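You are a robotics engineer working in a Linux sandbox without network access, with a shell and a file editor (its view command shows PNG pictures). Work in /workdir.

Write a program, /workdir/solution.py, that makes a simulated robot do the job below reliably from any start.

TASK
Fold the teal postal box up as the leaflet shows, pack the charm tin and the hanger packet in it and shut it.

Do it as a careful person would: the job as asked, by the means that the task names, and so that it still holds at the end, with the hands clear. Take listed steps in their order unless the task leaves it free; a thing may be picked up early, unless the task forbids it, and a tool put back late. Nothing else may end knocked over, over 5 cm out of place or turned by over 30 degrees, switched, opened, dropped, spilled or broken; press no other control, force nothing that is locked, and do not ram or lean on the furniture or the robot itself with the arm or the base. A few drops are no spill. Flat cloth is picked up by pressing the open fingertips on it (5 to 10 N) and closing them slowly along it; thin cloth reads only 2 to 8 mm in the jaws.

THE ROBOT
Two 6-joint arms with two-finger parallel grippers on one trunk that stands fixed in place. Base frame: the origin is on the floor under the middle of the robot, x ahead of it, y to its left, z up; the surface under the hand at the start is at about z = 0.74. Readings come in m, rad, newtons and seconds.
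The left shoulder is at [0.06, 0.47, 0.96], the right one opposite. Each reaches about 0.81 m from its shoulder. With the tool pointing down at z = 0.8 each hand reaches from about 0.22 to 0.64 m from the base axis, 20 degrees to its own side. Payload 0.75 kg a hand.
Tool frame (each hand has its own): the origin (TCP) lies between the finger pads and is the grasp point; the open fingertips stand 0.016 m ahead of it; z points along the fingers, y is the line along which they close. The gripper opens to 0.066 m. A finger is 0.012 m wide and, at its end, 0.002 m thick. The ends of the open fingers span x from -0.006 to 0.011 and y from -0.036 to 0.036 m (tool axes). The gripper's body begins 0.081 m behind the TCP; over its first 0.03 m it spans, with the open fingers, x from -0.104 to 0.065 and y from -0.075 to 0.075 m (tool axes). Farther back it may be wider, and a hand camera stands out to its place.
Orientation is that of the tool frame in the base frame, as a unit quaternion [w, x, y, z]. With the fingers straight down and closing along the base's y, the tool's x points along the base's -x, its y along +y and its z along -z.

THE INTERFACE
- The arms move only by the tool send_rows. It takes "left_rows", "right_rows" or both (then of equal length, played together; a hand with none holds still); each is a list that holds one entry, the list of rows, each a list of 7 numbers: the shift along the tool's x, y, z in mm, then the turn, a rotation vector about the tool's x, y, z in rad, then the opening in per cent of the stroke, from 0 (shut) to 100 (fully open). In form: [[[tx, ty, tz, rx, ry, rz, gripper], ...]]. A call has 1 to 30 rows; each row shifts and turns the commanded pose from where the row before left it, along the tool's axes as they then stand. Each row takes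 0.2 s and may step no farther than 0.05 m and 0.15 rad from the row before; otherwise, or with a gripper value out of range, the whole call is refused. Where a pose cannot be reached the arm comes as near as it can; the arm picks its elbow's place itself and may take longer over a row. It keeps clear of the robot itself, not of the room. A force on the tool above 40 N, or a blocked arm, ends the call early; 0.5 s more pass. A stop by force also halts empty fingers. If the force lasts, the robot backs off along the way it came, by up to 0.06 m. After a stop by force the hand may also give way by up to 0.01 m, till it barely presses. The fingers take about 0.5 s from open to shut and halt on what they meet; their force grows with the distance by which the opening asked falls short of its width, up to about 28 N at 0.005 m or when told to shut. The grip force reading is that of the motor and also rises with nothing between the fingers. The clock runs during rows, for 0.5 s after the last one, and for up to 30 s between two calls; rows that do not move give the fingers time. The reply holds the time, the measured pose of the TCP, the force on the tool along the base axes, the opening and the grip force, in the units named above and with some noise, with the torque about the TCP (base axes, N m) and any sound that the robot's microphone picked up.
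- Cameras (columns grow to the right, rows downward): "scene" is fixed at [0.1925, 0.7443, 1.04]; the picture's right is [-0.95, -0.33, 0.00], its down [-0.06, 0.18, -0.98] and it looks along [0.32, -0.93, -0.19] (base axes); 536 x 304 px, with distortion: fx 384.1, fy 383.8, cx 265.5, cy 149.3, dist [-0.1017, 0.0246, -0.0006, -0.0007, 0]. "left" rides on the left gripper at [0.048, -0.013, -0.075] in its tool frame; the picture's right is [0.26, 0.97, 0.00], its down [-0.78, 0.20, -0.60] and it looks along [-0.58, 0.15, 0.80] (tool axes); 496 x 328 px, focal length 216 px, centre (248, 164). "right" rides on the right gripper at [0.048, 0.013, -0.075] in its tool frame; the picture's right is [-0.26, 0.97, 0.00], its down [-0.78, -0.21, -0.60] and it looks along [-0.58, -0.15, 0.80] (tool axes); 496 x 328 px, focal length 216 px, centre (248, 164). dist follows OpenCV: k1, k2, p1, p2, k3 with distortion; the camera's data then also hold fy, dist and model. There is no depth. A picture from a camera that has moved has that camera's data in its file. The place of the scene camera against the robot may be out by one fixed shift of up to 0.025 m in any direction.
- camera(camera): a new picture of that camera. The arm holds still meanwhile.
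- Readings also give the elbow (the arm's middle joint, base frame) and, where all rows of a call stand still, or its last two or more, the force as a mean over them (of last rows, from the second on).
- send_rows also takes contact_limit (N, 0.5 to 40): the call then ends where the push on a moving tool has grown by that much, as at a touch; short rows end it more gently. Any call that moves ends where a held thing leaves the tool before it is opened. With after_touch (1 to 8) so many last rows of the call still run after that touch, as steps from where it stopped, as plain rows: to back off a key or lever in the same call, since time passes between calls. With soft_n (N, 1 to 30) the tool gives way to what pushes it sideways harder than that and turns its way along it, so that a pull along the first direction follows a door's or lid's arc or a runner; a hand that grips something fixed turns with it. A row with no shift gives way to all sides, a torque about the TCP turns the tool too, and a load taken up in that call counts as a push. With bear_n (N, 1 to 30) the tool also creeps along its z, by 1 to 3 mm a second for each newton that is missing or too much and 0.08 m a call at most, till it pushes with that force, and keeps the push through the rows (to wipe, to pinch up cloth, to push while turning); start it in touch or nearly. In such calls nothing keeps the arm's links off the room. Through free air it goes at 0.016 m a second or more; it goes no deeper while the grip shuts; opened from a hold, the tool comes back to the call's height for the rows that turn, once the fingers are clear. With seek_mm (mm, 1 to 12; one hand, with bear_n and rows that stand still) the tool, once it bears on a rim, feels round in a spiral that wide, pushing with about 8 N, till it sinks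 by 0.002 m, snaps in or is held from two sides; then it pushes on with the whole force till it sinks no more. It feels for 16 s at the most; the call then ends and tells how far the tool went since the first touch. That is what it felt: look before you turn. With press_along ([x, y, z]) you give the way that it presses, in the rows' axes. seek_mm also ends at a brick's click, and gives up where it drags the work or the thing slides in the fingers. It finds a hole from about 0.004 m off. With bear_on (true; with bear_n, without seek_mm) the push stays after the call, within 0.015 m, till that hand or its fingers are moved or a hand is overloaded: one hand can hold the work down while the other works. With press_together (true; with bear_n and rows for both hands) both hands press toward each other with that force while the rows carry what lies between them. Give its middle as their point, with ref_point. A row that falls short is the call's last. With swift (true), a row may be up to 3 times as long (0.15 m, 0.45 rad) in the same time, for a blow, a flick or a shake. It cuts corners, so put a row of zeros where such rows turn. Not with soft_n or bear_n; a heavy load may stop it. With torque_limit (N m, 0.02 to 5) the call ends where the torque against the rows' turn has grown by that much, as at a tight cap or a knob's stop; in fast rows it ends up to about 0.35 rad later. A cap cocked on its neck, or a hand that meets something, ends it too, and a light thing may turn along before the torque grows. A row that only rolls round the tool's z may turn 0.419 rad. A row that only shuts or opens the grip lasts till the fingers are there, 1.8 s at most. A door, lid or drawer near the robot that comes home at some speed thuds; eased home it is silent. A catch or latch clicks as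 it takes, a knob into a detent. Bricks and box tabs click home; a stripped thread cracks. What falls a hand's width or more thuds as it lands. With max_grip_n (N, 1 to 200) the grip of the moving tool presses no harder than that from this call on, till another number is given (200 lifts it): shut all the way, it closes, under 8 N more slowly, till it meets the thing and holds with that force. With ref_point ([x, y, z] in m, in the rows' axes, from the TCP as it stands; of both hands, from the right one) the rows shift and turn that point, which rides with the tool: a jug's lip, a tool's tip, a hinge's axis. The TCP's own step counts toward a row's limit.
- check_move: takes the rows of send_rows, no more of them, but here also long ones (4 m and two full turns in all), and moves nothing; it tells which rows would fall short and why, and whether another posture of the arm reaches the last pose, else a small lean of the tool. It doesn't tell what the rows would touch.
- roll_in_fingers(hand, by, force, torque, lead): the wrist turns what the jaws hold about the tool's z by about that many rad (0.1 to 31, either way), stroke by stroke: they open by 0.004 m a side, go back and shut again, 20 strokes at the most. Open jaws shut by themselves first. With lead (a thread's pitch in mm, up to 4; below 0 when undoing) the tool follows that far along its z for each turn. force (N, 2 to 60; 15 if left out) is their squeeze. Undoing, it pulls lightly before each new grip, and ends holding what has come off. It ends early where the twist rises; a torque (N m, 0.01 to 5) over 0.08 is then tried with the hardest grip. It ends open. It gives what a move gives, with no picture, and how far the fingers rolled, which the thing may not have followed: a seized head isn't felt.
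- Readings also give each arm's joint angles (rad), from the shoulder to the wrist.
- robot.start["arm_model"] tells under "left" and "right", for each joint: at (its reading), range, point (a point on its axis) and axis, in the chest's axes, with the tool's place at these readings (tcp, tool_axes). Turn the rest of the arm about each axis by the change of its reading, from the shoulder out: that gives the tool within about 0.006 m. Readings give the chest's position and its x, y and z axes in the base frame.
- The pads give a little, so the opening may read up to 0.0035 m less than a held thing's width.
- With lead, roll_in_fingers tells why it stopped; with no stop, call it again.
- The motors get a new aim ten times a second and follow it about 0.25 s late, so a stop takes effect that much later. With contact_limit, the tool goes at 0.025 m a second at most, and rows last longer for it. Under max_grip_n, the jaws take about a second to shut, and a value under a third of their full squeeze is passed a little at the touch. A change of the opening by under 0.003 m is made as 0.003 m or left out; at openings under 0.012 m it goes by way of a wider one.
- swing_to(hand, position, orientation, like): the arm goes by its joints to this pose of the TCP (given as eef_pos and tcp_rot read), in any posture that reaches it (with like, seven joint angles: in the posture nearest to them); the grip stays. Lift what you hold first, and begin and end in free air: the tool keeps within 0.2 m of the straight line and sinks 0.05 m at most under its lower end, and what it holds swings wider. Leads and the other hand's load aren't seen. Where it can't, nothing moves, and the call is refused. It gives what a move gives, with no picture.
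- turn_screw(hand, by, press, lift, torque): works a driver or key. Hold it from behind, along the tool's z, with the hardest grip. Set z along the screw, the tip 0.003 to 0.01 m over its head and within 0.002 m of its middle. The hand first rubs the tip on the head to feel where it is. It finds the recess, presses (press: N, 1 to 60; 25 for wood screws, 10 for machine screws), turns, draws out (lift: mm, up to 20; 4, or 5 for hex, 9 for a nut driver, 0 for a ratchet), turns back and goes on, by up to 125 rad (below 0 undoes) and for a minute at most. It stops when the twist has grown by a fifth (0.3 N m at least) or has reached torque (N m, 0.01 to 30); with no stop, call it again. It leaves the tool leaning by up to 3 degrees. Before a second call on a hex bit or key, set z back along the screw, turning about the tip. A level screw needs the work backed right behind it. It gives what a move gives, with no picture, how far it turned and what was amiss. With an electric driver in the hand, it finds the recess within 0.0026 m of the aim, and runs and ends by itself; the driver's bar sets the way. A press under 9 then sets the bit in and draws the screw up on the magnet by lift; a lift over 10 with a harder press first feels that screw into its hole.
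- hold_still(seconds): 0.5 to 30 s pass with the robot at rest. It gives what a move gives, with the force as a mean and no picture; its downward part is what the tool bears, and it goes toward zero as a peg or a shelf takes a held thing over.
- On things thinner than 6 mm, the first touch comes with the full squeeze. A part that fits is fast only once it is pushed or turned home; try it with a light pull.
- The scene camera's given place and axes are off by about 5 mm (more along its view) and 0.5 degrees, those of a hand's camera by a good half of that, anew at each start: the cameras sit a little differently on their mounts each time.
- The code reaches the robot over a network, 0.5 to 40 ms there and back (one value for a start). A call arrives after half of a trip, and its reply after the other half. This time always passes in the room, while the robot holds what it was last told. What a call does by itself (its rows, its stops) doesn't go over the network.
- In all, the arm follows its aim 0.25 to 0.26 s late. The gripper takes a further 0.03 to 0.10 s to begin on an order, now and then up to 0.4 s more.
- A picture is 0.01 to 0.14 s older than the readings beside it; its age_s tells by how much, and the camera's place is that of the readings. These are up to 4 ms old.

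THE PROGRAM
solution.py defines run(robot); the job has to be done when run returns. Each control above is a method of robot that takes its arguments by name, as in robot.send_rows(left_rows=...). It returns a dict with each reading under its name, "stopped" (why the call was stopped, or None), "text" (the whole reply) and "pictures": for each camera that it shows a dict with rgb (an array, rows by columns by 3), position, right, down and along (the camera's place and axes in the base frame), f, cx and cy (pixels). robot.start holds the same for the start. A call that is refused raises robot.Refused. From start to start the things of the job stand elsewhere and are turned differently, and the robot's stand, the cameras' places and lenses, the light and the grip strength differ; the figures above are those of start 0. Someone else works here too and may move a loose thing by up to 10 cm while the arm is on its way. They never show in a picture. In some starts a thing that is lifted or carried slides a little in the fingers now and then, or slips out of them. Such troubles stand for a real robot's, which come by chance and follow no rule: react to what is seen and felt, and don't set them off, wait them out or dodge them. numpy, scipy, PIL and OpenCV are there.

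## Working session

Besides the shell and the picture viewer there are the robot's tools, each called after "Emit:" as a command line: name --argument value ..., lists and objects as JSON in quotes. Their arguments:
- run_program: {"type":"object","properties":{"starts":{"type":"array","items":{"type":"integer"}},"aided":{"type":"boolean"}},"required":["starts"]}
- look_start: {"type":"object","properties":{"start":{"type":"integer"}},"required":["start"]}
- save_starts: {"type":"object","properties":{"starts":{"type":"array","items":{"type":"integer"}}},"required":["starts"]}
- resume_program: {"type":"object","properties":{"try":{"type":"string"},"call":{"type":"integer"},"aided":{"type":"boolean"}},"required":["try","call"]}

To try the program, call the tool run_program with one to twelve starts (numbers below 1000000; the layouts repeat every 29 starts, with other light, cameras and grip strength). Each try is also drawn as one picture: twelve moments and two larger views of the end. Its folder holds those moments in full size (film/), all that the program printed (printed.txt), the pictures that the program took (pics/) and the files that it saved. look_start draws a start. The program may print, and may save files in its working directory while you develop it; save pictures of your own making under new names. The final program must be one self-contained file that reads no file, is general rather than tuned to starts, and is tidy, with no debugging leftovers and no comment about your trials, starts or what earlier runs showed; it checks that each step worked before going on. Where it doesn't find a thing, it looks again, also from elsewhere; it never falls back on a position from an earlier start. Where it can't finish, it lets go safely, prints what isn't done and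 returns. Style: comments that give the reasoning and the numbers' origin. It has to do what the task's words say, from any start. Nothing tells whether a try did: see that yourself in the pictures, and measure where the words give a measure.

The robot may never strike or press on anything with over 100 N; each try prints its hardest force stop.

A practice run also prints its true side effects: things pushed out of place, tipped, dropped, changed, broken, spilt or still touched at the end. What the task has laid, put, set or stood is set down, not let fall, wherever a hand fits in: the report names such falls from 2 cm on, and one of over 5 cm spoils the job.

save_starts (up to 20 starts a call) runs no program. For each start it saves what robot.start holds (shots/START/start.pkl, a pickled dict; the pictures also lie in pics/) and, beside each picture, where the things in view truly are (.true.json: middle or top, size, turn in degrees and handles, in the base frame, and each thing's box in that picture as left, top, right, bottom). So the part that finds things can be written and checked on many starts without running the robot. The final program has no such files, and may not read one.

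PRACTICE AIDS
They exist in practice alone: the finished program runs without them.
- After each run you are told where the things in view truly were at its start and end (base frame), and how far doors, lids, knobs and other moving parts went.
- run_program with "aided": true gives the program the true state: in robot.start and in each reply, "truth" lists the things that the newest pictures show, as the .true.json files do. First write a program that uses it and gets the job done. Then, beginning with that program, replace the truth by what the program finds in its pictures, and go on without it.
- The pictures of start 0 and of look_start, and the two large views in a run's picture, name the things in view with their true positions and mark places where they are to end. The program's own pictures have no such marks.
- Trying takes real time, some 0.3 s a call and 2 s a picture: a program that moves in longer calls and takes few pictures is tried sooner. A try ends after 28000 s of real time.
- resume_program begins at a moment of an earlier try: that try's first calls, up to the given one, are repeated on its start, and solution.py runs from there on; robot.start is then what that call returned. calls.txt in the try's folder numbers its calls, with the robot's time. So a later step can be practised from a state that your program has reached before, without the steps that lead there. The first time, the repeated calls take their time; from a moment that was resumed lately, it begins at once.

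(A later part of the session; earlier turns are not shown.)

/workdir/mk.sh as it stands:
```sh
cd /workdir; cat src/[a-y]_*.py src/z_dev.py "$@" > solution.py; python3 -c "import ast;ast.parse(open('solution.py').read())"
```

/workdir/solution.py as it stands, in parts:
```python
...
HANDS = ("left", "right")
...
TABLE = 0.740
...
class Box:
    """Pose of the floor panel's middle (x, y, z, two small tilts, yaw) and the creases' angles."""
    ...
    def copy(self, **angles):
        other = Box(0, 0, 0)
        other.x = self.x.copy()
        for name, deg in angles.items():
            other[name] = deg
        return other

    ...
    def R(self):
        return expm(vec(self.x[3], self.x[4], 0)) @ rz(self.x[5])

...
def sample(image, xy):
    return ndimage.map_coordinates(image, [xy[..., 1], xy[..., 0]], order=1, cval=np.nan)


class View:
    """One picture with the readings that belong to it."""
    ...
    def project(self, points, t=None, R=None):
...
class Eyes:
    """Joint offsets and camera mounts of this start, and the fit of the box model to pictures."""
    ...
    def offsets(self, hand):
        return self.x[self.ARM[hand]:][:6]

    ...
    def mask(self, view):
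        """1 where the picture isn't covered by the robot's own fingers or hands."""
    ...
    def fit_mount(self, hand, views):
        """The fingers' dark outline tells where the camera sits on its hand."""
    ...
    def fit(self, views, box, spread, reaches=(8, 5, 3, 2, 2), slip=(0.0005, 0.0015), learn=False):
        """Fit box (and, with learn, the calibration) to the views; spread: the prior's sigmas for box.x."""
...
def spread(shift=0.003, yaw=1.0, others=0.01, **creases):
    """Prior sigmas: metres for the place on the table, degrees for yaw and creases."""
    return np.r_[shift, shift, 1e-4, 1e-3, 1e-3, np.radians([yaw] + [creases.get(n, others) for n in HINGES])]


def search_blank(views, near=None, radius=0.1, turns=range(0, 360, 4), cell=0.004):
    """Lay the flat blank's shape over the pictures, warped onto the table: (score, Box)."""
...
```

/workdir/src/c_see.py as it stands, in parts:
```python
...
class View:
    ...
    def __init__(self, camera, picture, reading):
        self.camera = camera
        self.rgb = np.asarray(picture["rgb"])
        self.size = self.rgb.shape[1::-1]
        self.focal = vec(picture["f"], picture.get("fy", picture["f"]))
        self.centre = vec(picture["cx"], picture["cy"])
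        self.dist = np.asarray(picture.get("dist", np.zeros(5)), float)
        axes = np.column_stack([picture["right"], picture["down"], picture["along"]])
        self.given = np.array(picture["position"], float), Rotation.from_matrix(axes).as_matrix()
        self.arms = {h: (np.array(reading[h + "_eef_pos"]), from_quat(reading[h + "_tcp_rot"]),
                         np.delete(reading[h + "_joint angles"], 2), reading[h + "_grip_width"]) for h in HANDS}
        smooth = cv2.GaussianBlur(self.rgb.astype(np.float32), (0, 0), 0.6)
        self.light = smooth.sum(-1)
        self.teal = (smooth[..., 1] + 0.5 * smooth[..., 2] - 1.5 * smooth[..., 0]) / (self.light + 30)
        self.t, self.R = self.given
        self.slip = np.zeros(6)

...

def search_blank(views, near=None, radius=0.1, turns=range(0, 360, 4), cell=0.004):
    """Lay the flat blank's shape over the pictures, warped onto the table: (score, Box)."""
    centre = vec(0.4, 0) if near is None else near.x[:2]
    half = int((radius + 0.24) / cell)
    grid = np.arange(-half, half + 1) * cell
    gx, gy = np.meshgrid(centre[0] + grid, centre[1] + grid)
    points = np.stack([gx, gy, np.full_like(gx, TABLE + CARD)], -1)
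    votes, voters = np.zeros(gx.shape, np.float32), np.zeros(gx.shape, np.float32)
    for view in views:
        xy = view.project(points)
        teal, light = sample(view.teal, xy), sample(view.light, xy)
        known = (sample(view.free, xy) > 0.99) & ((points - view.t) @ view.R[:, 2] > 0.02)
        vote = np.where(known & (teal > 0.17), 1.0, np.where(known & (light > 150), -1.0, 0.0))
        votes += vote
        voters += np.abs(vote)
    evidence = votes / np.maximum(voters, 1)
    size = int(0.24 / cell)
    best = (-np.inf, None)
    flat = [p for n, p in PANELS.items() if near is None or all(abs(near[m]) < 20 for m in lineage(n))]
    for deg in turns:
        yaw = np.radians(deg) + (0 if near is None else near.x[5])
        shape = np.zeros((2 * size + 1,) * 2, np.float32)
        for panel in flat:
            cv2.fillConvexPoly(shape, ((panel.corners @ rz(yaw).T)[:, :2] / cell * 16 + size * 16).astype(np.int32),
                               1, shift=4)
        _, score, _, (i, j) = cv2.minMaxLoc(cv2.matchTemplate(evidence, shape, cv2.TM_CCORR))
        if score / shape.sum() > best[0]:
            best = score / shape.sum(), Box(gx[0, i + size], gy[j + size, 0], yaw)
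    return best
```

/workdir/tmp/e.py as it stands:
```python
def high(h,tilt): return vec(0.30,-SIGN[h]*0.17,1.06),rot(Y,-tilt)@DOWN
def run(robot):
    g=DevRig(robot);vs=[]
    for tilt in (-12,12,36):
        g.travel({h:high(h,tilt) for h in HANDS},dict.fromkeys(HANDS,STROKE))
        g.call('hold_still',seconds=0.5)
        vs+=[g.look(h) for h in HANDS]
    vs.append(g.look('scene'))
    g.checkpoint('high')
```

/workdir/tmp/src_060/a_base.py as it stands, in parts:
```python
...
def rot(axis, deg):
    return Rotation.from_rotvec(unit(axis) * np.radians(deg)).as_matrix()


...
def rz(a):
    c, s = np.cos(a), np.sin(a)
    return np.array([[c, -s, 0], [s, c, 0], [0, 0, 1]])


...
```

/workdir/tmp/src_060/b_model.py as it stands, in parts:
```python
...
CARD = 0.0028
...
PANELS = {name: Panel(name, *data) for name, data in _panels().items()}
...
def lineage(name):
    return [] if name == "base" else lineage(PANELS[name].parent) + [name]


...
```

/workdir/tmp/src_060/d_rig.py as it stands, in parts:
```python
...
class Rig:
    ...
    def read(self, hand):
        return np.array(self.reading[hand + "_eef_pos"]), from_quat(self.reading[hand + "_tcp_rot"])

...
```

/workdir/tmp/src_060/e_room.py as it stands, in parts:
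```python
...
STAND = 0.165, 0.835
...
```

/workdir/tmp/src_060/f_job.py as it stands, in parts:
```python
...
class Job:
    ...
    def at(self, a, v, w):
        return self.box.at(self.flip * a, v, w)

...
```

View /workdir/tmp/m.png

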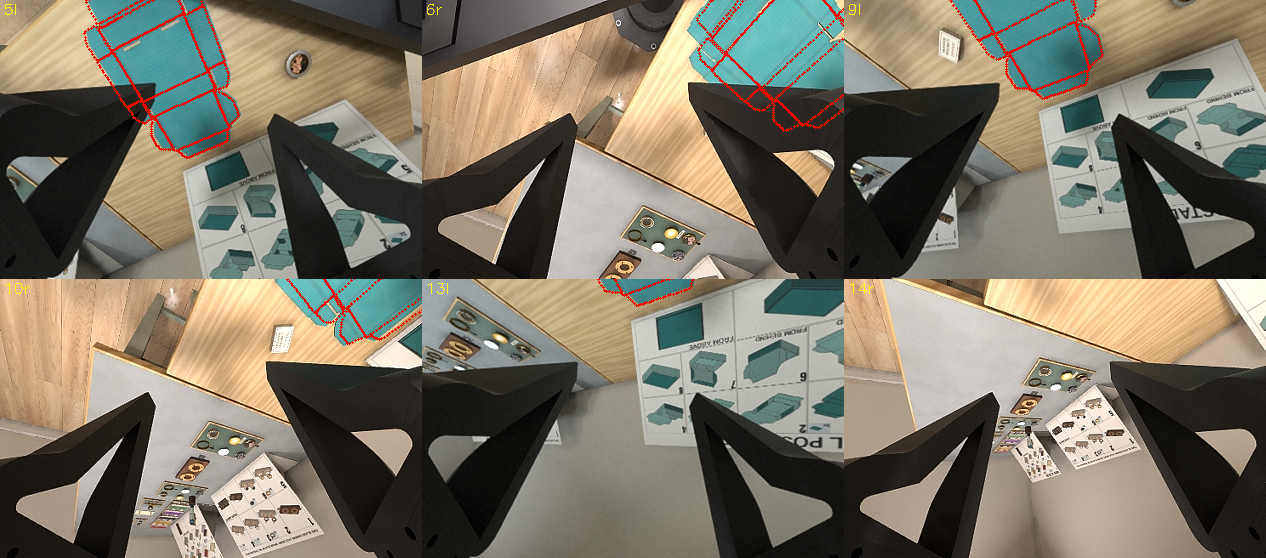

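```bash
cd /workdir; cat > tmp/ld.py <<'E'
import sys,pickle,glob;sys.path.insert(0,'/workdir')
from solution import *
def load(run,ns=None,eyes=None):
    d='/workdir/runs/'+run;out=[]
    for f in sorted(glob.glob(d+'/v*.pkl')):
        n=int(f[-8:-4])
        if ns is not None and n not in ns: continue
        cam,pic,rd,ex,tb=pickle.load(open(f,'rb'))[:5]
        v=View(cam,pic,rd);v.n=n;v.ex=ex;v.tb=None
        if tb is not None: v.tb=Box(0,0,0);v.tb.x=tb.copy()
        out.append(v)
    return out
def mont(ims,cols,name='/workdir/tmp/m.png'):
    H=max(i.shape[0] for i in ims);W=max(i.shape[1] for i in ims)
    out=np.zeros((H*((len(ims)+cols-1)//cols),W*min(cols,len(ims)),3),'u1')
    for k,i in enumerate(ims): out[k//cols*H:,k%cols*W:][:i.shape[0],:i.shape[1]]=i
    cv2.imwrite(name,out)
E
cat > tmp/t1.py <<'E'
from ld import *
ims=[]
for s in (1,3,6,7,21,27):
    vs=load('061_start%d'%s);E=Eyes();t=time.time()
    for h in HANDS: E.fit_mount(h,[v for v in vs if v.camera==h])
    for v in vs: E.mask(v)
    sc,b=search_blank(vs,radius=0.25)
    b0=b
    b=E.fit(vs,b,spread(.02,5),reaches=(25,18,12,8),slip=(0.004,0.02),learn=True)
    b=E.fit(vs,b,spread(.02,5),reaches=(8,5,3,2,2),learn=True)
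    print(s,'%.2f'%sc,b0,'|',b,'%.2f'%b.match,'|',vs[0].tb,[(v.matched,v.expected) for v in vs],'%.1fs'%(time.time()-t))
    print('   ',np.degrees(E.offsets('left')),np.degrees(E.offsets('right')))
    cell=0.003
    xs=np.arange(0.85,0.1,-cell);ys=np.arange(0.6,-0.6,-cell);gy,gx=np.meshgrid(ys,xs);P=np.stack([gx,gy,np.full_like(gx,TABLE)],-1)
    acc=np.zeros(gx.shape+(3,));n=np.zeros(gx.shape)
    for v in vs:
        xy=v.project(P).astype('f4');ok=(sample(v.free,xy)>0.99)&((P-v.t)@v.R[:,2]>0.02)
        w=cv2.remap(v.rgb[...,::-1].copy(),xy[...,0],xy[...,1],cv2.INTER_LINEAR);ok&=w.sum(-1)>120
        acc[ok]+=w[ok];n+=ok
    ims.append((acc/np.maximum(n,1)[...,None]).astype('u1'))
mont(ims,3)
E
cd tmp; python3 t1.py
```

```text
1 0.75 (0.3040 0.0720 312.0)  | (0.3062 0.0810 307.5)  0.97 | (0.3030 0.0850 -52.0)  [(145, 150), (37, 43), (114, 115), (77, 79), (42, 42), (0, 0), (202, 208)] 0.7s
    [ 0.2 -0.1 -0.3 -0.3 -0.3 -1.1] [-1.5 -0.6 -0.6  2.8  1.3  0.4]
3 0.58 (0.4400 -0.0360 192.0)  | (0.4660 -0.0555 193.8)  0.97 | (0.4610 -0.0570 -167.0)  [(74, 75), (157, 162), (66, 78), (139, 147), (39, 39), (76, 76), (200, 201)] 0.9s
    [ 0.5  0.7 -0.8 -2.8  0.4  2.4] [ 1.4  0.8 -0.5 -5.3  0.6  1.1]
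6 0.64 (0.3240 0.0200 272.0)  | (0.3150 0.0093 269.4)  0.92 | (0.3060 0.0130 -91.0)  [(131, 143), (95, 97), (101, 103), (90, 93), (52, 52), (4, 4), (159, 195)] 1.0s
    [-3.3 -0.9 -0.1  8.  -0.7  0.7] [ 0.1 -0.7  0.2 -1.4 -0.6  2.4]
7 0.75 (0.3720 -0.0240 224.0)  | (0.3682 0.0016 222.8)  0.96 | (0.3670 -0.0030 -138.0)  [(123, 136), (163, 178), (119, 121), (124, 125), (12, 12), (67, 67), (207, 214)] 0.8s
    [-0.1 -0.5  0.5 -0.8  0.4  0.3] [ 0.1 -0.3 -0.2  1.9 -1.1 -1.6]
21 0.72 (0.3680 0.1480 304.0)  | (0.3861 0.1352 300.9)  0.95 | (0.3770 0.1380 -59.0)  [(185, 199), (29, 36), (145, 147), (79, 80), (81, 82), (0, 0), (199, 208)] 0.7s
    [ 0.6 -0.1 -0.5 -1.3 -2.3 -1.2] [-1.9 -0.4 -0.4  2.7  1.   4.3]
27 0.68 (0.4720 -0.0400 352.0)  | (0.4856 -0.0473 357.2)  0.97 | (0.4760 -0.0430 -3.0)  [(105, 107), (148, 150), (133, 146), (142, 144), (94, 94), (81, 87), (194, 200)] 0.7s
    [-1.3  0.7 -1.1  2.4  0.8 -1. ] [ 0.6  0.4 -0.9 -2.2 -0.6  0.8]
```

View /workdir/tmp/m.png

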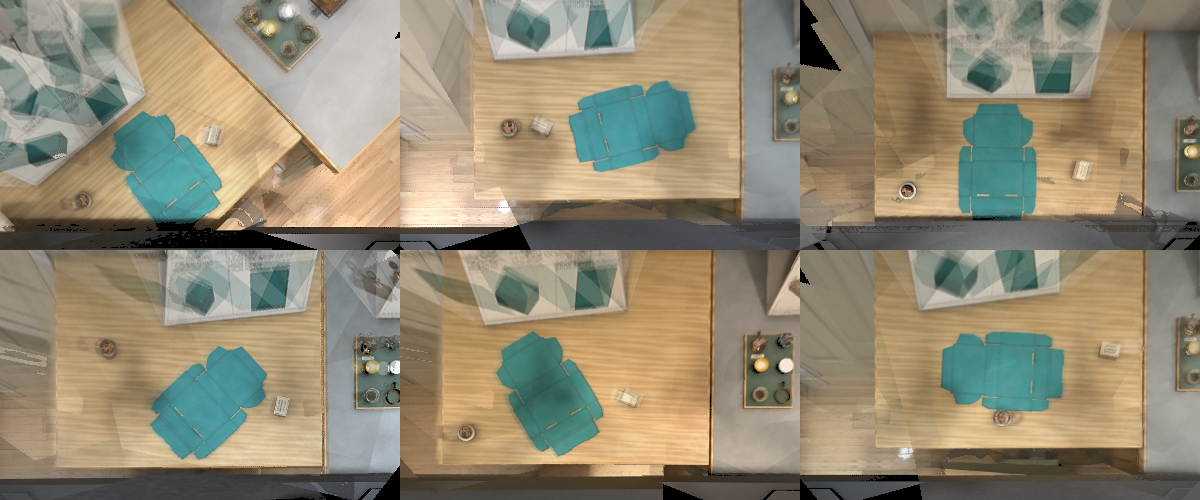

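```bash
cd /workdir; cat > tmp/t2.py <<'E'
from ld import *
ims=[];ims2=[]
for s in (1,3,6,7,21,27):
    vs=load('061_start%d'%s);E=Eyes()
    for h in HANDS: E.fit_mount(h,[v for v in vs if v.camera==h])
    for v in vs: E.mask(v)
    sc,b=search_blank(vs,radius=0.25)
    b=E.fit(vs,b,spread(.02,5),reaches=(25,18,12,8),slip=(0.004,0.02),learn=True)
    b=E.fit(vs,b,spread(.02,5),reaches=(8,5,3,2,2),learn=True)
    cell=0.003
    xs=np.arange(0.75,0.1,-cell);ys=np.arange(0.6,-0.6,-cell);gy,gx=np.meshgrid(ys,xs);P=np.stack([gx,gy,np.full_like(gx,TABLE)],-1)
    ring=np.array([b.at(130*np.cos(a)*k,42+195*np.sin(a)*k,0) for a in np.linspace(0,6.28,60) for k in (1.1,1.25)])
    ref={}
    for cam in ('left','right','scene'):
        c=[]
        for v in vs:
            if v.camera!=cam: continue
            xy=v.project(ring);ok=sample(v.free,xy)>0.99
            c+=list(np.stack([sample(v.rgb[...,k].astype('f4'),xy[ok]) for k in range(3)],-1))
        c=np.array(c);c=c[(c[:,0]>c[:,2]*1.2)&(c.sum(1)>150)]
        ref[cam]=np.median(c,0)
    print(s,{k:(v.round(),round((v[0]-v[2])/v.sum(),2),round((v[1]-v[2])/(v[0]-v[2]),2)) for k,v in ref.items()})
    A=np.zeros(gx.shape);H=np.zeros(gx.shape);n=np.zeros(gx.shape)
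    for v in vs:
        xy=v.project(P).astype('f4');ok=(sample(v.free,xy)>0.99)&((P-v.t)@v.R[:,2]>0.02)
        w=cv2.remap(cv2.GaussianBlur(v.rgb.astype('f4'),(0,0),1),xy[...,0],xy[...,1],cv2.INTER_LINEAR);ok&=w.sum(-1)>120
        L=np.log(w+8)-np.log(ref[v.camera]+8)
        c=L[...,0]-L[...,2];h=L[...,1]-0.6*L[...,0]-0.4*L[...,2]
        A[ok]+=c[ok];H[ok]+=h[ok];n+=ok
    n=np.maximum(n,1)
    ims.append(cv2.applyColorMap(np.clip(128+A/n*200,0,255).astype('u1'),cv2.COLORMAP_JET));ims2.append(cv2.applyColorMap(np.clip(128+H/n*1500,0,255).astype('u1'),cv2.COLORMAP_JET))
mont(ims+ims2,3)
E
cd tmp; python3 t2.py | sed 's/np.float..//g;s/array//g;s/, dtype=float32//g'
```

```text
1 {'left': (([186., 162., 122.]), (0.14), (0.63)), 'right': (([250., 212., 156.]), (0.15), (0.59)), 'scene': (([193., 161., 116.]), (0.16), (0.58))}
3 {'left': (([208., 177., 136.]), (0.14), (0.56)), 'right': (([190., 165., 124.]), (0.14), (0.62)), 'scene': (([197., 169., 128.]), (0.14), (0.59))}
6 {'left': (([173., 145., 101.]), (0.17), (0.6)), 'right': (([176., 143.,  98.]), (0.19), (0.57)), 'scene': (([186., 159., 116.]), (0.15), (0.62))}
7 {'left': (([197., 166., 124.]), (0.15), (0.57)), 'right': (([197., 174., 132.]), (0.13), (0.64)), 'scene': (([180., 156., 118.]), (0.14), (0.61))}
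21 {'left': (([191., 155., 102.]), (0.2), (0.6)), 'right': (([211., 167., 113.]), (0.2), (0.55)), 'scene': (([213., 176., 121.]), (0.18), (0.6))}
27 {'left': (([168., 144., 103.]), (0.16), (0.63)), 'right': (([177., 144.,  98.]), (0.19), (0.58)), 'scene': (([219., 183., 132.]), (0.16), (0.59))}
```

View /workdir/tmp/m.png

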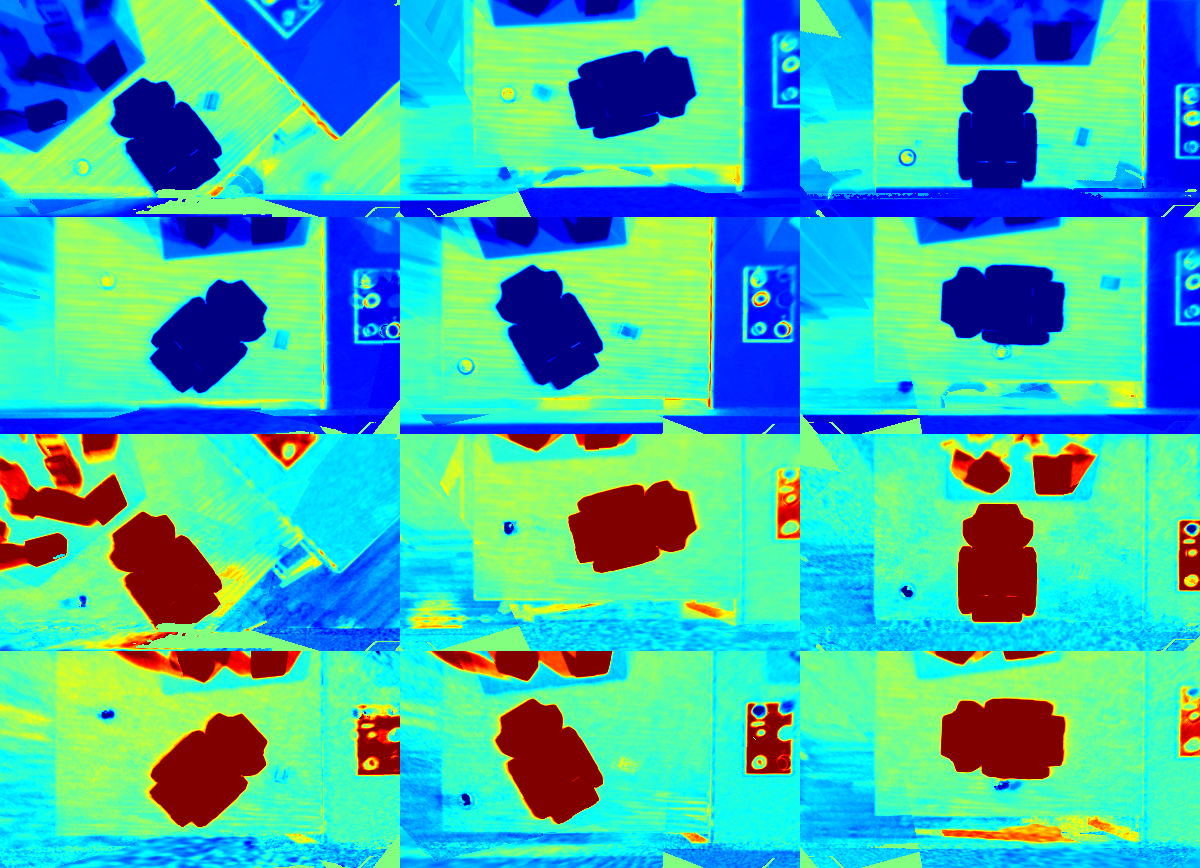

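```bash
cd /workdir; cat > tmp/t3.py <<'E'
from ld import *
import json
ims={'charm tin':[],'hanger packet':[]}
for s in range(29):
    for cam in ('left','right'):
        T=json.load(open(f'/workdir/shots/{s}/pics/000_{cam}.true.json'))['things'];im=cv2.imread(f'/workdir/shots/{s}/pics/000_{cam}.png')
        for t in T:
            if t['name'] in ims and 'box' in t:
                l,u,r,d=t['box'];c=((l+r)/2,(u+d)/2)
                if 30<c[0]<466 and 22<c[1]<300:
                    p=cv2.resize(cv2.getRectSubPix(im,(64,64),c),None,fx=1.6,fy=1.6,interpolation=cv2.INTER_CUBIC);cv2.putText(p,str(s),(1,10),0,0.4,(0,0,255));ims[t['name']].append(p)
print({k:len(v) for k,v in ims.items()})
mont(ims['charm tin'][:24]+ims['hanger packet'][:24],12)
E
cd tmp; python3 t3.py
```

```text
{'charm tin': 23, 'hanger packet': 27}
```

View /workdir/tmp/m.png

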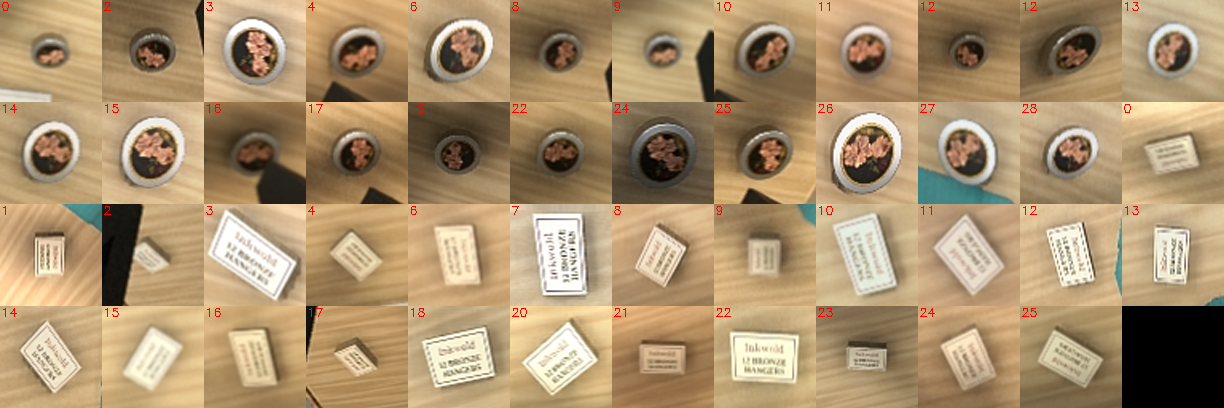

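```bash
cd /workdir; python3 - <<'E'
s=open('src/c_see.py').read()
i=s.index('def search_blank')
open('src/c_see.py','w').write(s[:i].rstrip()+'\n')
E
cat > src/c_table.py <<'E'


# ---------------------------------------------------------------- what lies on the table
THING_HEIGHT = 0.017


def _round(radius):
    return np.array([(np.cos(a), np.sin(a)) for a in np.linspace(0, 2 * np.pi, 24, endpoint=False)]) * radius


THINGS = {"charm tin": dict(width=0.050, lines=[_round(0.0245), _round(0.019)], turns=[0]),
          "hanger packet": dict(width=0.036, turns=range(0, 180, 4),
                                lines=[np.array([(-1, -1), (1, -1), (1, 1), (-1, 1)]) * (0.026, 0.0175)])}


class Plan:
    """A level square of cells onto which pictures are laid."""

    def __init__(self, centre, half, cell, z):
        grid = np.arange(-int(half / cell), int(half / cell) + 1) * cell
        gx, gy = np.meshgrid(centre[0] + grid, centre[1] + grid)
        self.points, self.cell = np.stack([gx, gy, np.full_like(gx, z)], -1), cell

    def lay(self, view, image):
        """The image's values at the cells; NaN where the view doesn't show them."""
        xy = view.project(self.points).astype(np.float32)
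        shown = cv2.remap(view.free, xy, None, cv2.INTER_LINEAR) > 0.99
        shown &= ((self.points - view.t) @ view.R[:, 2] > 0.02) & (self.points[..., 0] > STAND[0])
        values = cv2.remap(image, xy, None, cv2.INTER_LINEAR)
        values[~shown] = np.nan
        return values

    def colour_steps(self, view, blur):
        """How brightness, red against blue and green against both change from cell to cell along x and y."""
        mix = np.array([[0.1, 0.1, 0.1], [1, 0, -1], [-1.2, 2, -0.8]], np.float32)
        colour = cv2.GaussianBlur(self.lay(view, np.log(view.smooth + 8) @ mix.T), (5, 5), blur)
        return np.stack(np.gradient(colour, axis=(1, 0)), -1)

    def best_fit(self, evidence, shapes):
        """Slide each (turn, shape) over the evidence: the best score, its place and turn."""
        best = -np.inf, None, None
        for turn, shape in shapes:
            scores = cv2.matchTemplate(evidence.astype(np.float32), shape.astype(np.float32), cv2.TM_CCORR)
            _, score, _, (i, j) = cv2.minMaxLoc(scores)
            if score > best[0]:
                best = score, self.points[j + len(shape) // 2, i + len(shape) // 2], turn
        return best

    def pixels(self, corners, turn, size):
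        """Corners turned about the middle of a template, in OpenCV's sixteenths of a cell."""
        return ((corners[:, :2] @ rz(turn)[:2, :2].T / self.cell + size) * 16).round().astype(np.int32)


def mean_of(layers, weights=None):
    """Mean over the views that show a cell; 0 where none does."""
    layers = np.array(layers)
    weights = np.ones(len(layers)) if weights is None else np.asarray(weights)
    known = ~np.isnan(layers) * weights.reshape(-1, *[1] * (layers.ndim - 1))
    return (np.nan_to_num(layers) * known).sum(0) / np.maximum(known.sum(0), 1e-9)


def search_blank(views, near=None, radius=0.25, turns=range(0, 360, 4)):
    """Lay the shape of the panels that lie flat over the teal in the pictures: (score, Box)."""
    plan = Plan((0.4, 0) if near is None else near.x, radius + 0.24, 0.004, TABLE + CARD)
    votes = [np.where(v.teal > 0.17, 1, np.where(v.light > 150, -1, np.nan)).astype(np.float32) for v in views]
    evidence = mean_of([plan.lay(view, vote) for view, vote in zip(views, votes)])
    flat = [p for n, p in PANELS.items() if near is None or all(abs(near[m]) < 20 for m in lineage(n))]

    def shape(turn):
        image = np.zeros((121, 121), np.float32)
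        for panel in flat:
            cv2.fillConvexPoly(image, plan.pixels(panel.corners, turn, 60), 1, shift=4)
        return turn, image / image.sum()

    score, place, turn = plan.best_fit(evidence, map(shape, np.radians(turns) + (0 if near is None else near.x[5])))
    return score, Box(*place[:2], turn)


def search_thing(name, views, centre, half, allowed, z=TABLE):
    """Lay the lines of the thing's top over the edges in the pictures: (score, foot point, turn)."""
    plan = Plan(centre, half + 0.033, 0.0015, z + THING_HEIGHT)
    layers = []
    for view in views:
        steps = plan.colour_steps(view, 0.7) * [[3], [1], [1]]
        xx, yy, xy = (steps[..., 0] ** 2).sum(-1), (steps[..., 1] ** 2).sum(-1), steps.prod(-1).sum(-1)
        layers.append(np.dstack([np.dstack([xx - yy, 2 * xy]) / (xx + yy + 0.03 ** 2)[..., None],
                                 plan.lay(view, view.teal) > 0.17]))
        layers[-1][np.isnan(xx)] = np.nan
    evidence = mean_of(layers)
    evidence[~allowed(plan.points)] = 0, 0, 1

    def shape(turn):
        image = np.zeros((45, 45, 3), np.float32)
        for corners in THINGS[name]["lines"]:
            xy = plan.pixels(corners, turn, 22)
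            for a, b in zip(xy, np.roll(xy, 1, 0)):
                twice = 2 * np.arctan2(*(b - a)[::-1])
                cv2.line(image, tuple(a), tuple(b), (-np.cos(twice), -np.sin(twice), 0), 1, shift=4)
        inside = cv2.fillConvexPoly(np.zeros((45, 45)), plan.pixels(THINGS[name]["lines"][0] * 0.8, turn, 22), 1, shift=4)
        image /= np.linalg.norm(image, axis=-1).sum()
        image[..., 2] = -inside / inside.sum()
        return turn, image

    score, place, turn = plan.best_fit(evidence, map(shape, np.radians(THINGS[name]["turns"])))
    return score, place - Z * THING_HEIGHT, turn


class Site:
    """The table's near, left and right edges and the leaflet's foot, each as (outward direction, distance)."""

    def __init__(self, views, box):
        centre = box.at(0, 42, 0)
        plan = Plan(centre, 0.7, 0.005, TABLE)
        steps = mean_of([plan.colour_steps(view, 1.0) for view in views])
        steps[cv2.dilate(np.uint8(mean_of([plan.lay(v, v.teal) for v in views]) > 0.1), np.ones((5, 5))) > 0] = 0
        steps = (steps / np.sqrt((steps ** 2).sum((2, 3), keepdims=True) + 0.02 ** 2)).astype(np.float32)

        def line(heading, length, paler=False):
            """The straight colour step of this length that stands out most, going this way from the blank."""
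            n = rot(Z, heading)[:, 0]
            across = cv2.warpAffine((steps @ n[:2]).astype(np.float32), cv2.getRotationMatrix2D((140, 140), heading, 1), (281, 281))
            along = ndimage.uniform_filter1d(across, int(length / plan.cell), axis=0)[95:186, 160:]
            strength = (-along[..., 1] if paler else np.linalg.norm(along, axis=-1)).max(0)
            return strength.max(), n, n @ centre + (20 + strength.argmax()) * plan.cell

        self.edges = max(([line(heading + side, 0.4) for side in (90, 180, 270)] for heading in range(-56, 57, 2)),
                         key=lambda lines: sum(strength for strength, _, _ in lines))
        heading = np.degrees(np.arctan2(*-self.edges[1][1][1::-1]))
        self.leaflet = max((line(heading + turn, 0.42, True) for turn in range(-16, 17, 2)), key=lambda found: found[0])

    def inside(self, points):
        """How far the points lie inside the table's edges and the leaflet's foot."""
        return np.min([d - points @ n for _, n, d in self.edges + [self.leaflet]], axis=0)

    def gap_to_leaflet(self, points):
        _, n, d = self.leaflet
        height = points[..., 2] - TABLE
        return np.maximum((d + 0.34 * height - points @ n) * 0.94, height - 0.265).min()
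E
sed -i 's/        smooth = cv2.GaussianBlur(self.rgb.astype(np.float32), (0, 0), 0.6)/        self.smooth = smooth = cv2.GaussianBlur(self.rgb.astype(np.float32), (0, 0), 0.6)/' src/c_see.py
sh mk.sh tmp/e.py
cat > tmp/t4.py <<'E'
from ld import *
import json
ims=[]
for s in (1,3,6,7,21,27):
    vs=load('061_start%d'%s);E=Eyes()
    for h in HANDS: E.fit_mount(h,[v for v in vs if v.camera==h])
    for v in vs: E.mask(v)
    sc,b=search_blank(vs)
    b=E.fit(vs,b,spread(.02,5),reaches=(25,18,12,8),slip=(0.004,0.02),learn=True)
    b=E.fit(vs,b,spread(.02,5),reaches=(8,5,3,2,2),learn=True);t=time.time()
    S=Site(vs,b);print(s,[(round(float(a),2),round(np.degrees(np.arctan2(n[1],n[0]))),round(float(d),3)) for a,n,d in S.edges+[S.leaflet]],'%.1f'%(time.time()-t))
    T={}
    for cam in ('left','right','scene'): T.update({t['name']:t for t in json.load(open(f'/workdir/shots/{s}/pics/000_{cam}.true.json'))['things']})
    cell=0.003
    xs=np.arange(0.85,0.1,-cell);ys=np.arange(0.6,-0.6,-cell);gy,gx=np.meshgrid(ys,xs);P=np.stack([gx,gy,np.full_like(gx,TABLE)],-1)
    acc=np.zeros(gx.shape+(3,));n=np.zeros(gx.shape)
    for v in vs:
        xy=v.project(P).astype('f4');ok=(sample(v.free,xy)>0.99)&((P-v.t)@v.R[:,2]>0.02)
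        w=cv2.remap(v.rgb[...,::-1].copy(),xy[...,0],xy[...,1],cv2.INTER_LINEAR);ok&=w.sum(-1)>120
        acc[ok]+=w[ok];n+=ok
    im=(acc/np.maximum(n,1)[...,None]).astype('u1');im[np.abs(S.inside(P))<0.002]=(0,0,255)
    for name in THINGS:
        t=time.time();hv=[v for v in vs if v.camera!='scene']
        sc,p,a=search_thing(name,hv,(0.4,0),0.5,lambda q:S.inside(q)>0.01)
        s2=search_thing(name,hv,(0.4,0),0.5,lambda q:(S.inside(q)>0.01)&(np.linalg.norm((q-p)[...,:2],axis=-1)>0.04))
        print('   ',name,'%.2f'%sc,(p[:2]-T[name]['centre'][:2])*1e3,np.degrees(a).round(),T[name]['yaw']%180,'next %.2f'%s2[0],s2[1][:2]*1e3,'%.1f'%(time.time()-t))
    ims.append(im)
mont(ims,3)
E
cd tmp; python3 t4.py
```

```text
1 [(0.45, 134, 0.281), (0.87, -136, -0.108), (0.99, -46, 0.534), (0.94, 40, 0.534)] 1.2
    charm tin 0.88 [ 4. -3.] 0.0 166.0 next 0.39 [439.  -37.5] 2.5
    hanger packet 0.83 [ 3.  -5.5] 164.0 166.0 next 0.45 [251.5 345. ] 9.7
3 [(0.85, 90, 0.379), (0.99, 180, -0.191), (0.99, -90, 0.431), (0.94, 4, 0.683)] 1.3
    charm tin 0.86 [2.  2.5] 0.0 174.0 next 0.37 [466. 174.] 2.6
    hanger packet 0.85 [1.5 2. ] 68.0 66.0 next 0.53 [ 241.  -361.5] 9.1
6 [(0.94, 90, 0.384), (0.73, 180, -0.192), (0.99, -90, 0.441), (0.94, 0, 0.557)] 1.3
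    charm tin 0.92 [ 4.  -0.5] 0.0 32.0 next 0.30 [ 341.5 -235.5] 2.8
    hanger packet 0.81 [ 9. -6.] 164.0 165.0 next 0.46 [277.  274.5] 9.1
7 [(0.91, 90, 0.436), (0.97, 180, -0.182), (0.99, -90, 0.379), (0.95, 6, 0.626)] 1.3
    charm tin 0.83 [-4.   6.5] 0.0 93.0 next 0.35 [ 377.5 -240. ] 2.7
    hanger packet 0.85 [2.5 3.5] 168.0 167.0 next 0.44 [ 224.5 -328.5] 9.1
21 [(0.8, 90, 0.477), (0.88, 180, -0.207), (0.99, -90, 0.343), (0.95, 6, 0.651)] 1.1
    charm tin 0.92 [ 8.5 -3. ] 0.0 3.0 next 0.39 [403.  -85.5] 2.4
    hanger packet 0.83 [ 7.5 -5.5] 68.0 69.0 next 0.45 [302.5 393. ] 9.7
27 [(0.95, 90, 0.38), (0.95, 180, -0.263), (0.99, -90, 0.44), (0.94, 8, 0.687)] 1.2
    charm tin 0.90 [ 7.5 -4. ] 0.0 113.0 next 0.37 [ 539.5 -321. ] 2.5
    hanger packet 0.78 [ 8.5 -6. ] 80.0 81.0 next 0.46 [347.5  -4.5] 8.8
```

View /workdir/tmp/m.png

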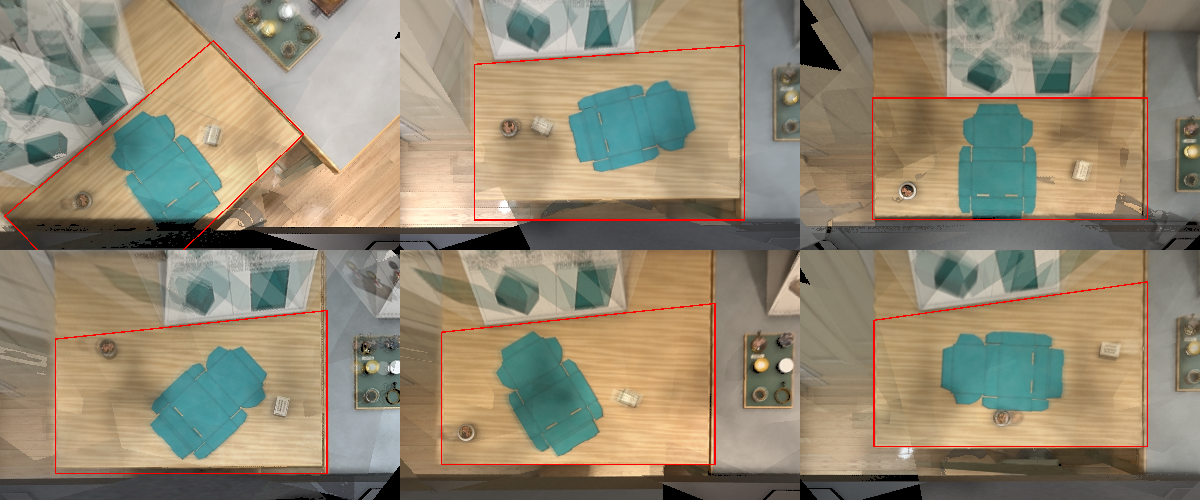

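```bash
cd /workdir; for r in 033 034 035 057 058; do echo "=== $r"; awk '/^def run\(robot\)/{f=1} f' runs/${r}_start10/solution.py; grep -E "cheat|chose" runs/${r}_start10/printed.txt | cut -c1-130 | head -14; done
```

```text
=== 033
def run(robot):
    g,j=resume(robot,'031_start10/ck_s1.pkl')
    j.bring(0.345,0)
    j.fold_side(j.far,'right',158);j.cheat()
    j.save('sides')
    for end in ('fear','bear'):
        j.fold_ear(end,j.far,150);j.cheat()
    j.bring(0.41,0)
    j.save('far')
    for end in ('fear','bear'):
        j.fold_ear(end,j.near,150);j.cheat()
    j.save('ears')
  cheat #222 (0.342 0.001 180) 
  chose (30, -1) 0.021
  chose ((10, -30), 35, 0, -90) 0.011
  cheat #260 sideL=94 fearL=-39 bearL=-37 
  chose (20, 22, -90) 0.004
  chose ((-10, 25), 35, 0, -90) 0.016
  cheat #281 (0.339 -0.001 179) fearL=92 
  chose (20, 22, -90) 0.005
  chose ((-10, -25), 35, 0, -90) 0.019
  cheat #300 (0.336 0.003 179) bearL=93 
  cheat #321 (0.408 0.004 -179) 
  chose (27, -10, -90) 0.009
  chose ((0, 40), 35, 15, -90) 0.008
  cheat #342 (0.437 -0.038 -179) fearR=18 
=== 034
def run(robot):
    g,j=resume(robot,'033_start10/ck_sides.pkl')
    j.bring(0.375,0)
    for end in ('fear','bear'):
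        for tag in (j.far,j.near):
            j.fold_ear(end,tag);j.cheat()
    j.save('ears')
  cheat #280 (0.372 0.000 180) 
  chose 1 0.011
  chose ((0, 40), 45, 0, 0) 0.001
  cheat #305 (0.370 -0.003 -180) 
  chose -1 -0.513
  chose ((0, 40), 45, 0, 180) -0.005
  cheat #330 (0.419 0.023 -161) front=2 back=-2 lid=10 flap=1 sideR=102 fearR=-127 bearR=-47 tilt5
  chose 1 -0.050
  chose ((0, -40), 45, -15, 45) 0.005
  cheat #358 (0.461 0.072 135) front=19 back=-4 lid=-5 flap=-1 sideR=20 fearR=-140 tilt46
  chose 1 -0.059
  chose ((0, -40), 45, -15, 180) -0.004
  cheat #384 (0.388 0.045 122) back=-1 lid=-32 sideR=47 fearR=-10 tilt28
=== 035
def run(robot):
    g,j=resume(robot,'033_start10/ck_sides.pkl')
    j.bring(0.382,0)
    for end in ('fear','bear'):
        for tag in (j.far,j.near):
            j.fold_ear(end,tag);j.cheat()
            assert abs(j.box[end+tag]-90)<15
    j.save('ears')
    j.raise_front();j.cheat();j.save('front')
  cheat #280 (0.381 0.002 180) 
  chose 1 0.008
  chose ((0, 72), 35, 0, 0) 0.010
  cheat #306 (0.379 -0.001 180) fearL=89 
  chose -1 0.019
  chose ((0, 72), 35, 15, 180) -0.002
  cheat #332 (0.377 -0.004 180) 
  chose 1 0.013
  chose ((0, -72), 35, 0, 90) 0.013
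  cheat #359 (0.375 0.000 -180) bearL=88 
  chose -1 0.008
  chose ((0, -72), 45, 0, 180) 0.004
  cheat #385 (0.369 0.003 180) bearR=88 
  chose (0, -1) 0.031
=== 057
def run(robot):
    LOUD[0]=0
    g,j=resume(robot,'041_start10/ck_shifted.pkl')
    for h in HANDS: g.resync(h); g.restate(h)
    j.fold_leaf('wingL',157);j.cheat();j.save('wingL')
    j.drag(0.395,-0.06);j.cheat()
    j.fold_leaf('wingR',155);j.cheat();j.save('wingR')
    j.fold_leaf('flap',165);j.cheat();j.save('flap')
    j.raise_back();j.cheat();j.save('back')
    LOUD[0]=1
    j.shut();j.save('down')
    h=j.lid_hand
    for f in (8,20):
        g.bear({h:-Z*f});j.note('f%d'%f,[h])
    g.bear({h:-Z*20+j.dir(0,-1)*8});j.note('fwd',[h])
    g.call('hold_still',seconds=3)
    j.release(h,0.08);j.peek('free',('left','right','scene'))
  cheat #533 (0.359 0.067 -177) wingL=101 
  cheat #544 (0.394 0.061 -180) 
  cheat #585 (0.398 0.064 179) wingR=90 
  cheat #627 (0.393 0.070 -178) flap=99 
  cheat #655 (0.389 0.074 -178) back=21 lid=22 
  chose -1 0.013
  chose (50, 1) 0.004
=== 058
def run(robot):
    LOUD[0]=0
    g,j=resume(robot,'057_start10/ck_wingR.pkl')
    j.fold_leaf('flap',120);j.cheat();j.save('flap')
    j.raise_back();j.cheat();j.save('back')
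    LOUD[0]=1
    j.shut();j.save('down')
    h=j.lid_hand
    g.bear({h:-Z*12+j.dir(0,-1)*4});j.note('fwd',[h])
    g.call('hold_still',seconds=3)
    j.release(h,0.08);j.peek('free',('left','right','scene'))
    g.call('hold_still',seconds=20);j.peek('later',('left','right','scene'))
  cheat #630 (0.393 0.070 -179) flap=66 
  cheat #658 (0.390 0.075 -179) back=22 lid=21 
  chose -1 0.020
  chose (50, 1) 0.010
```

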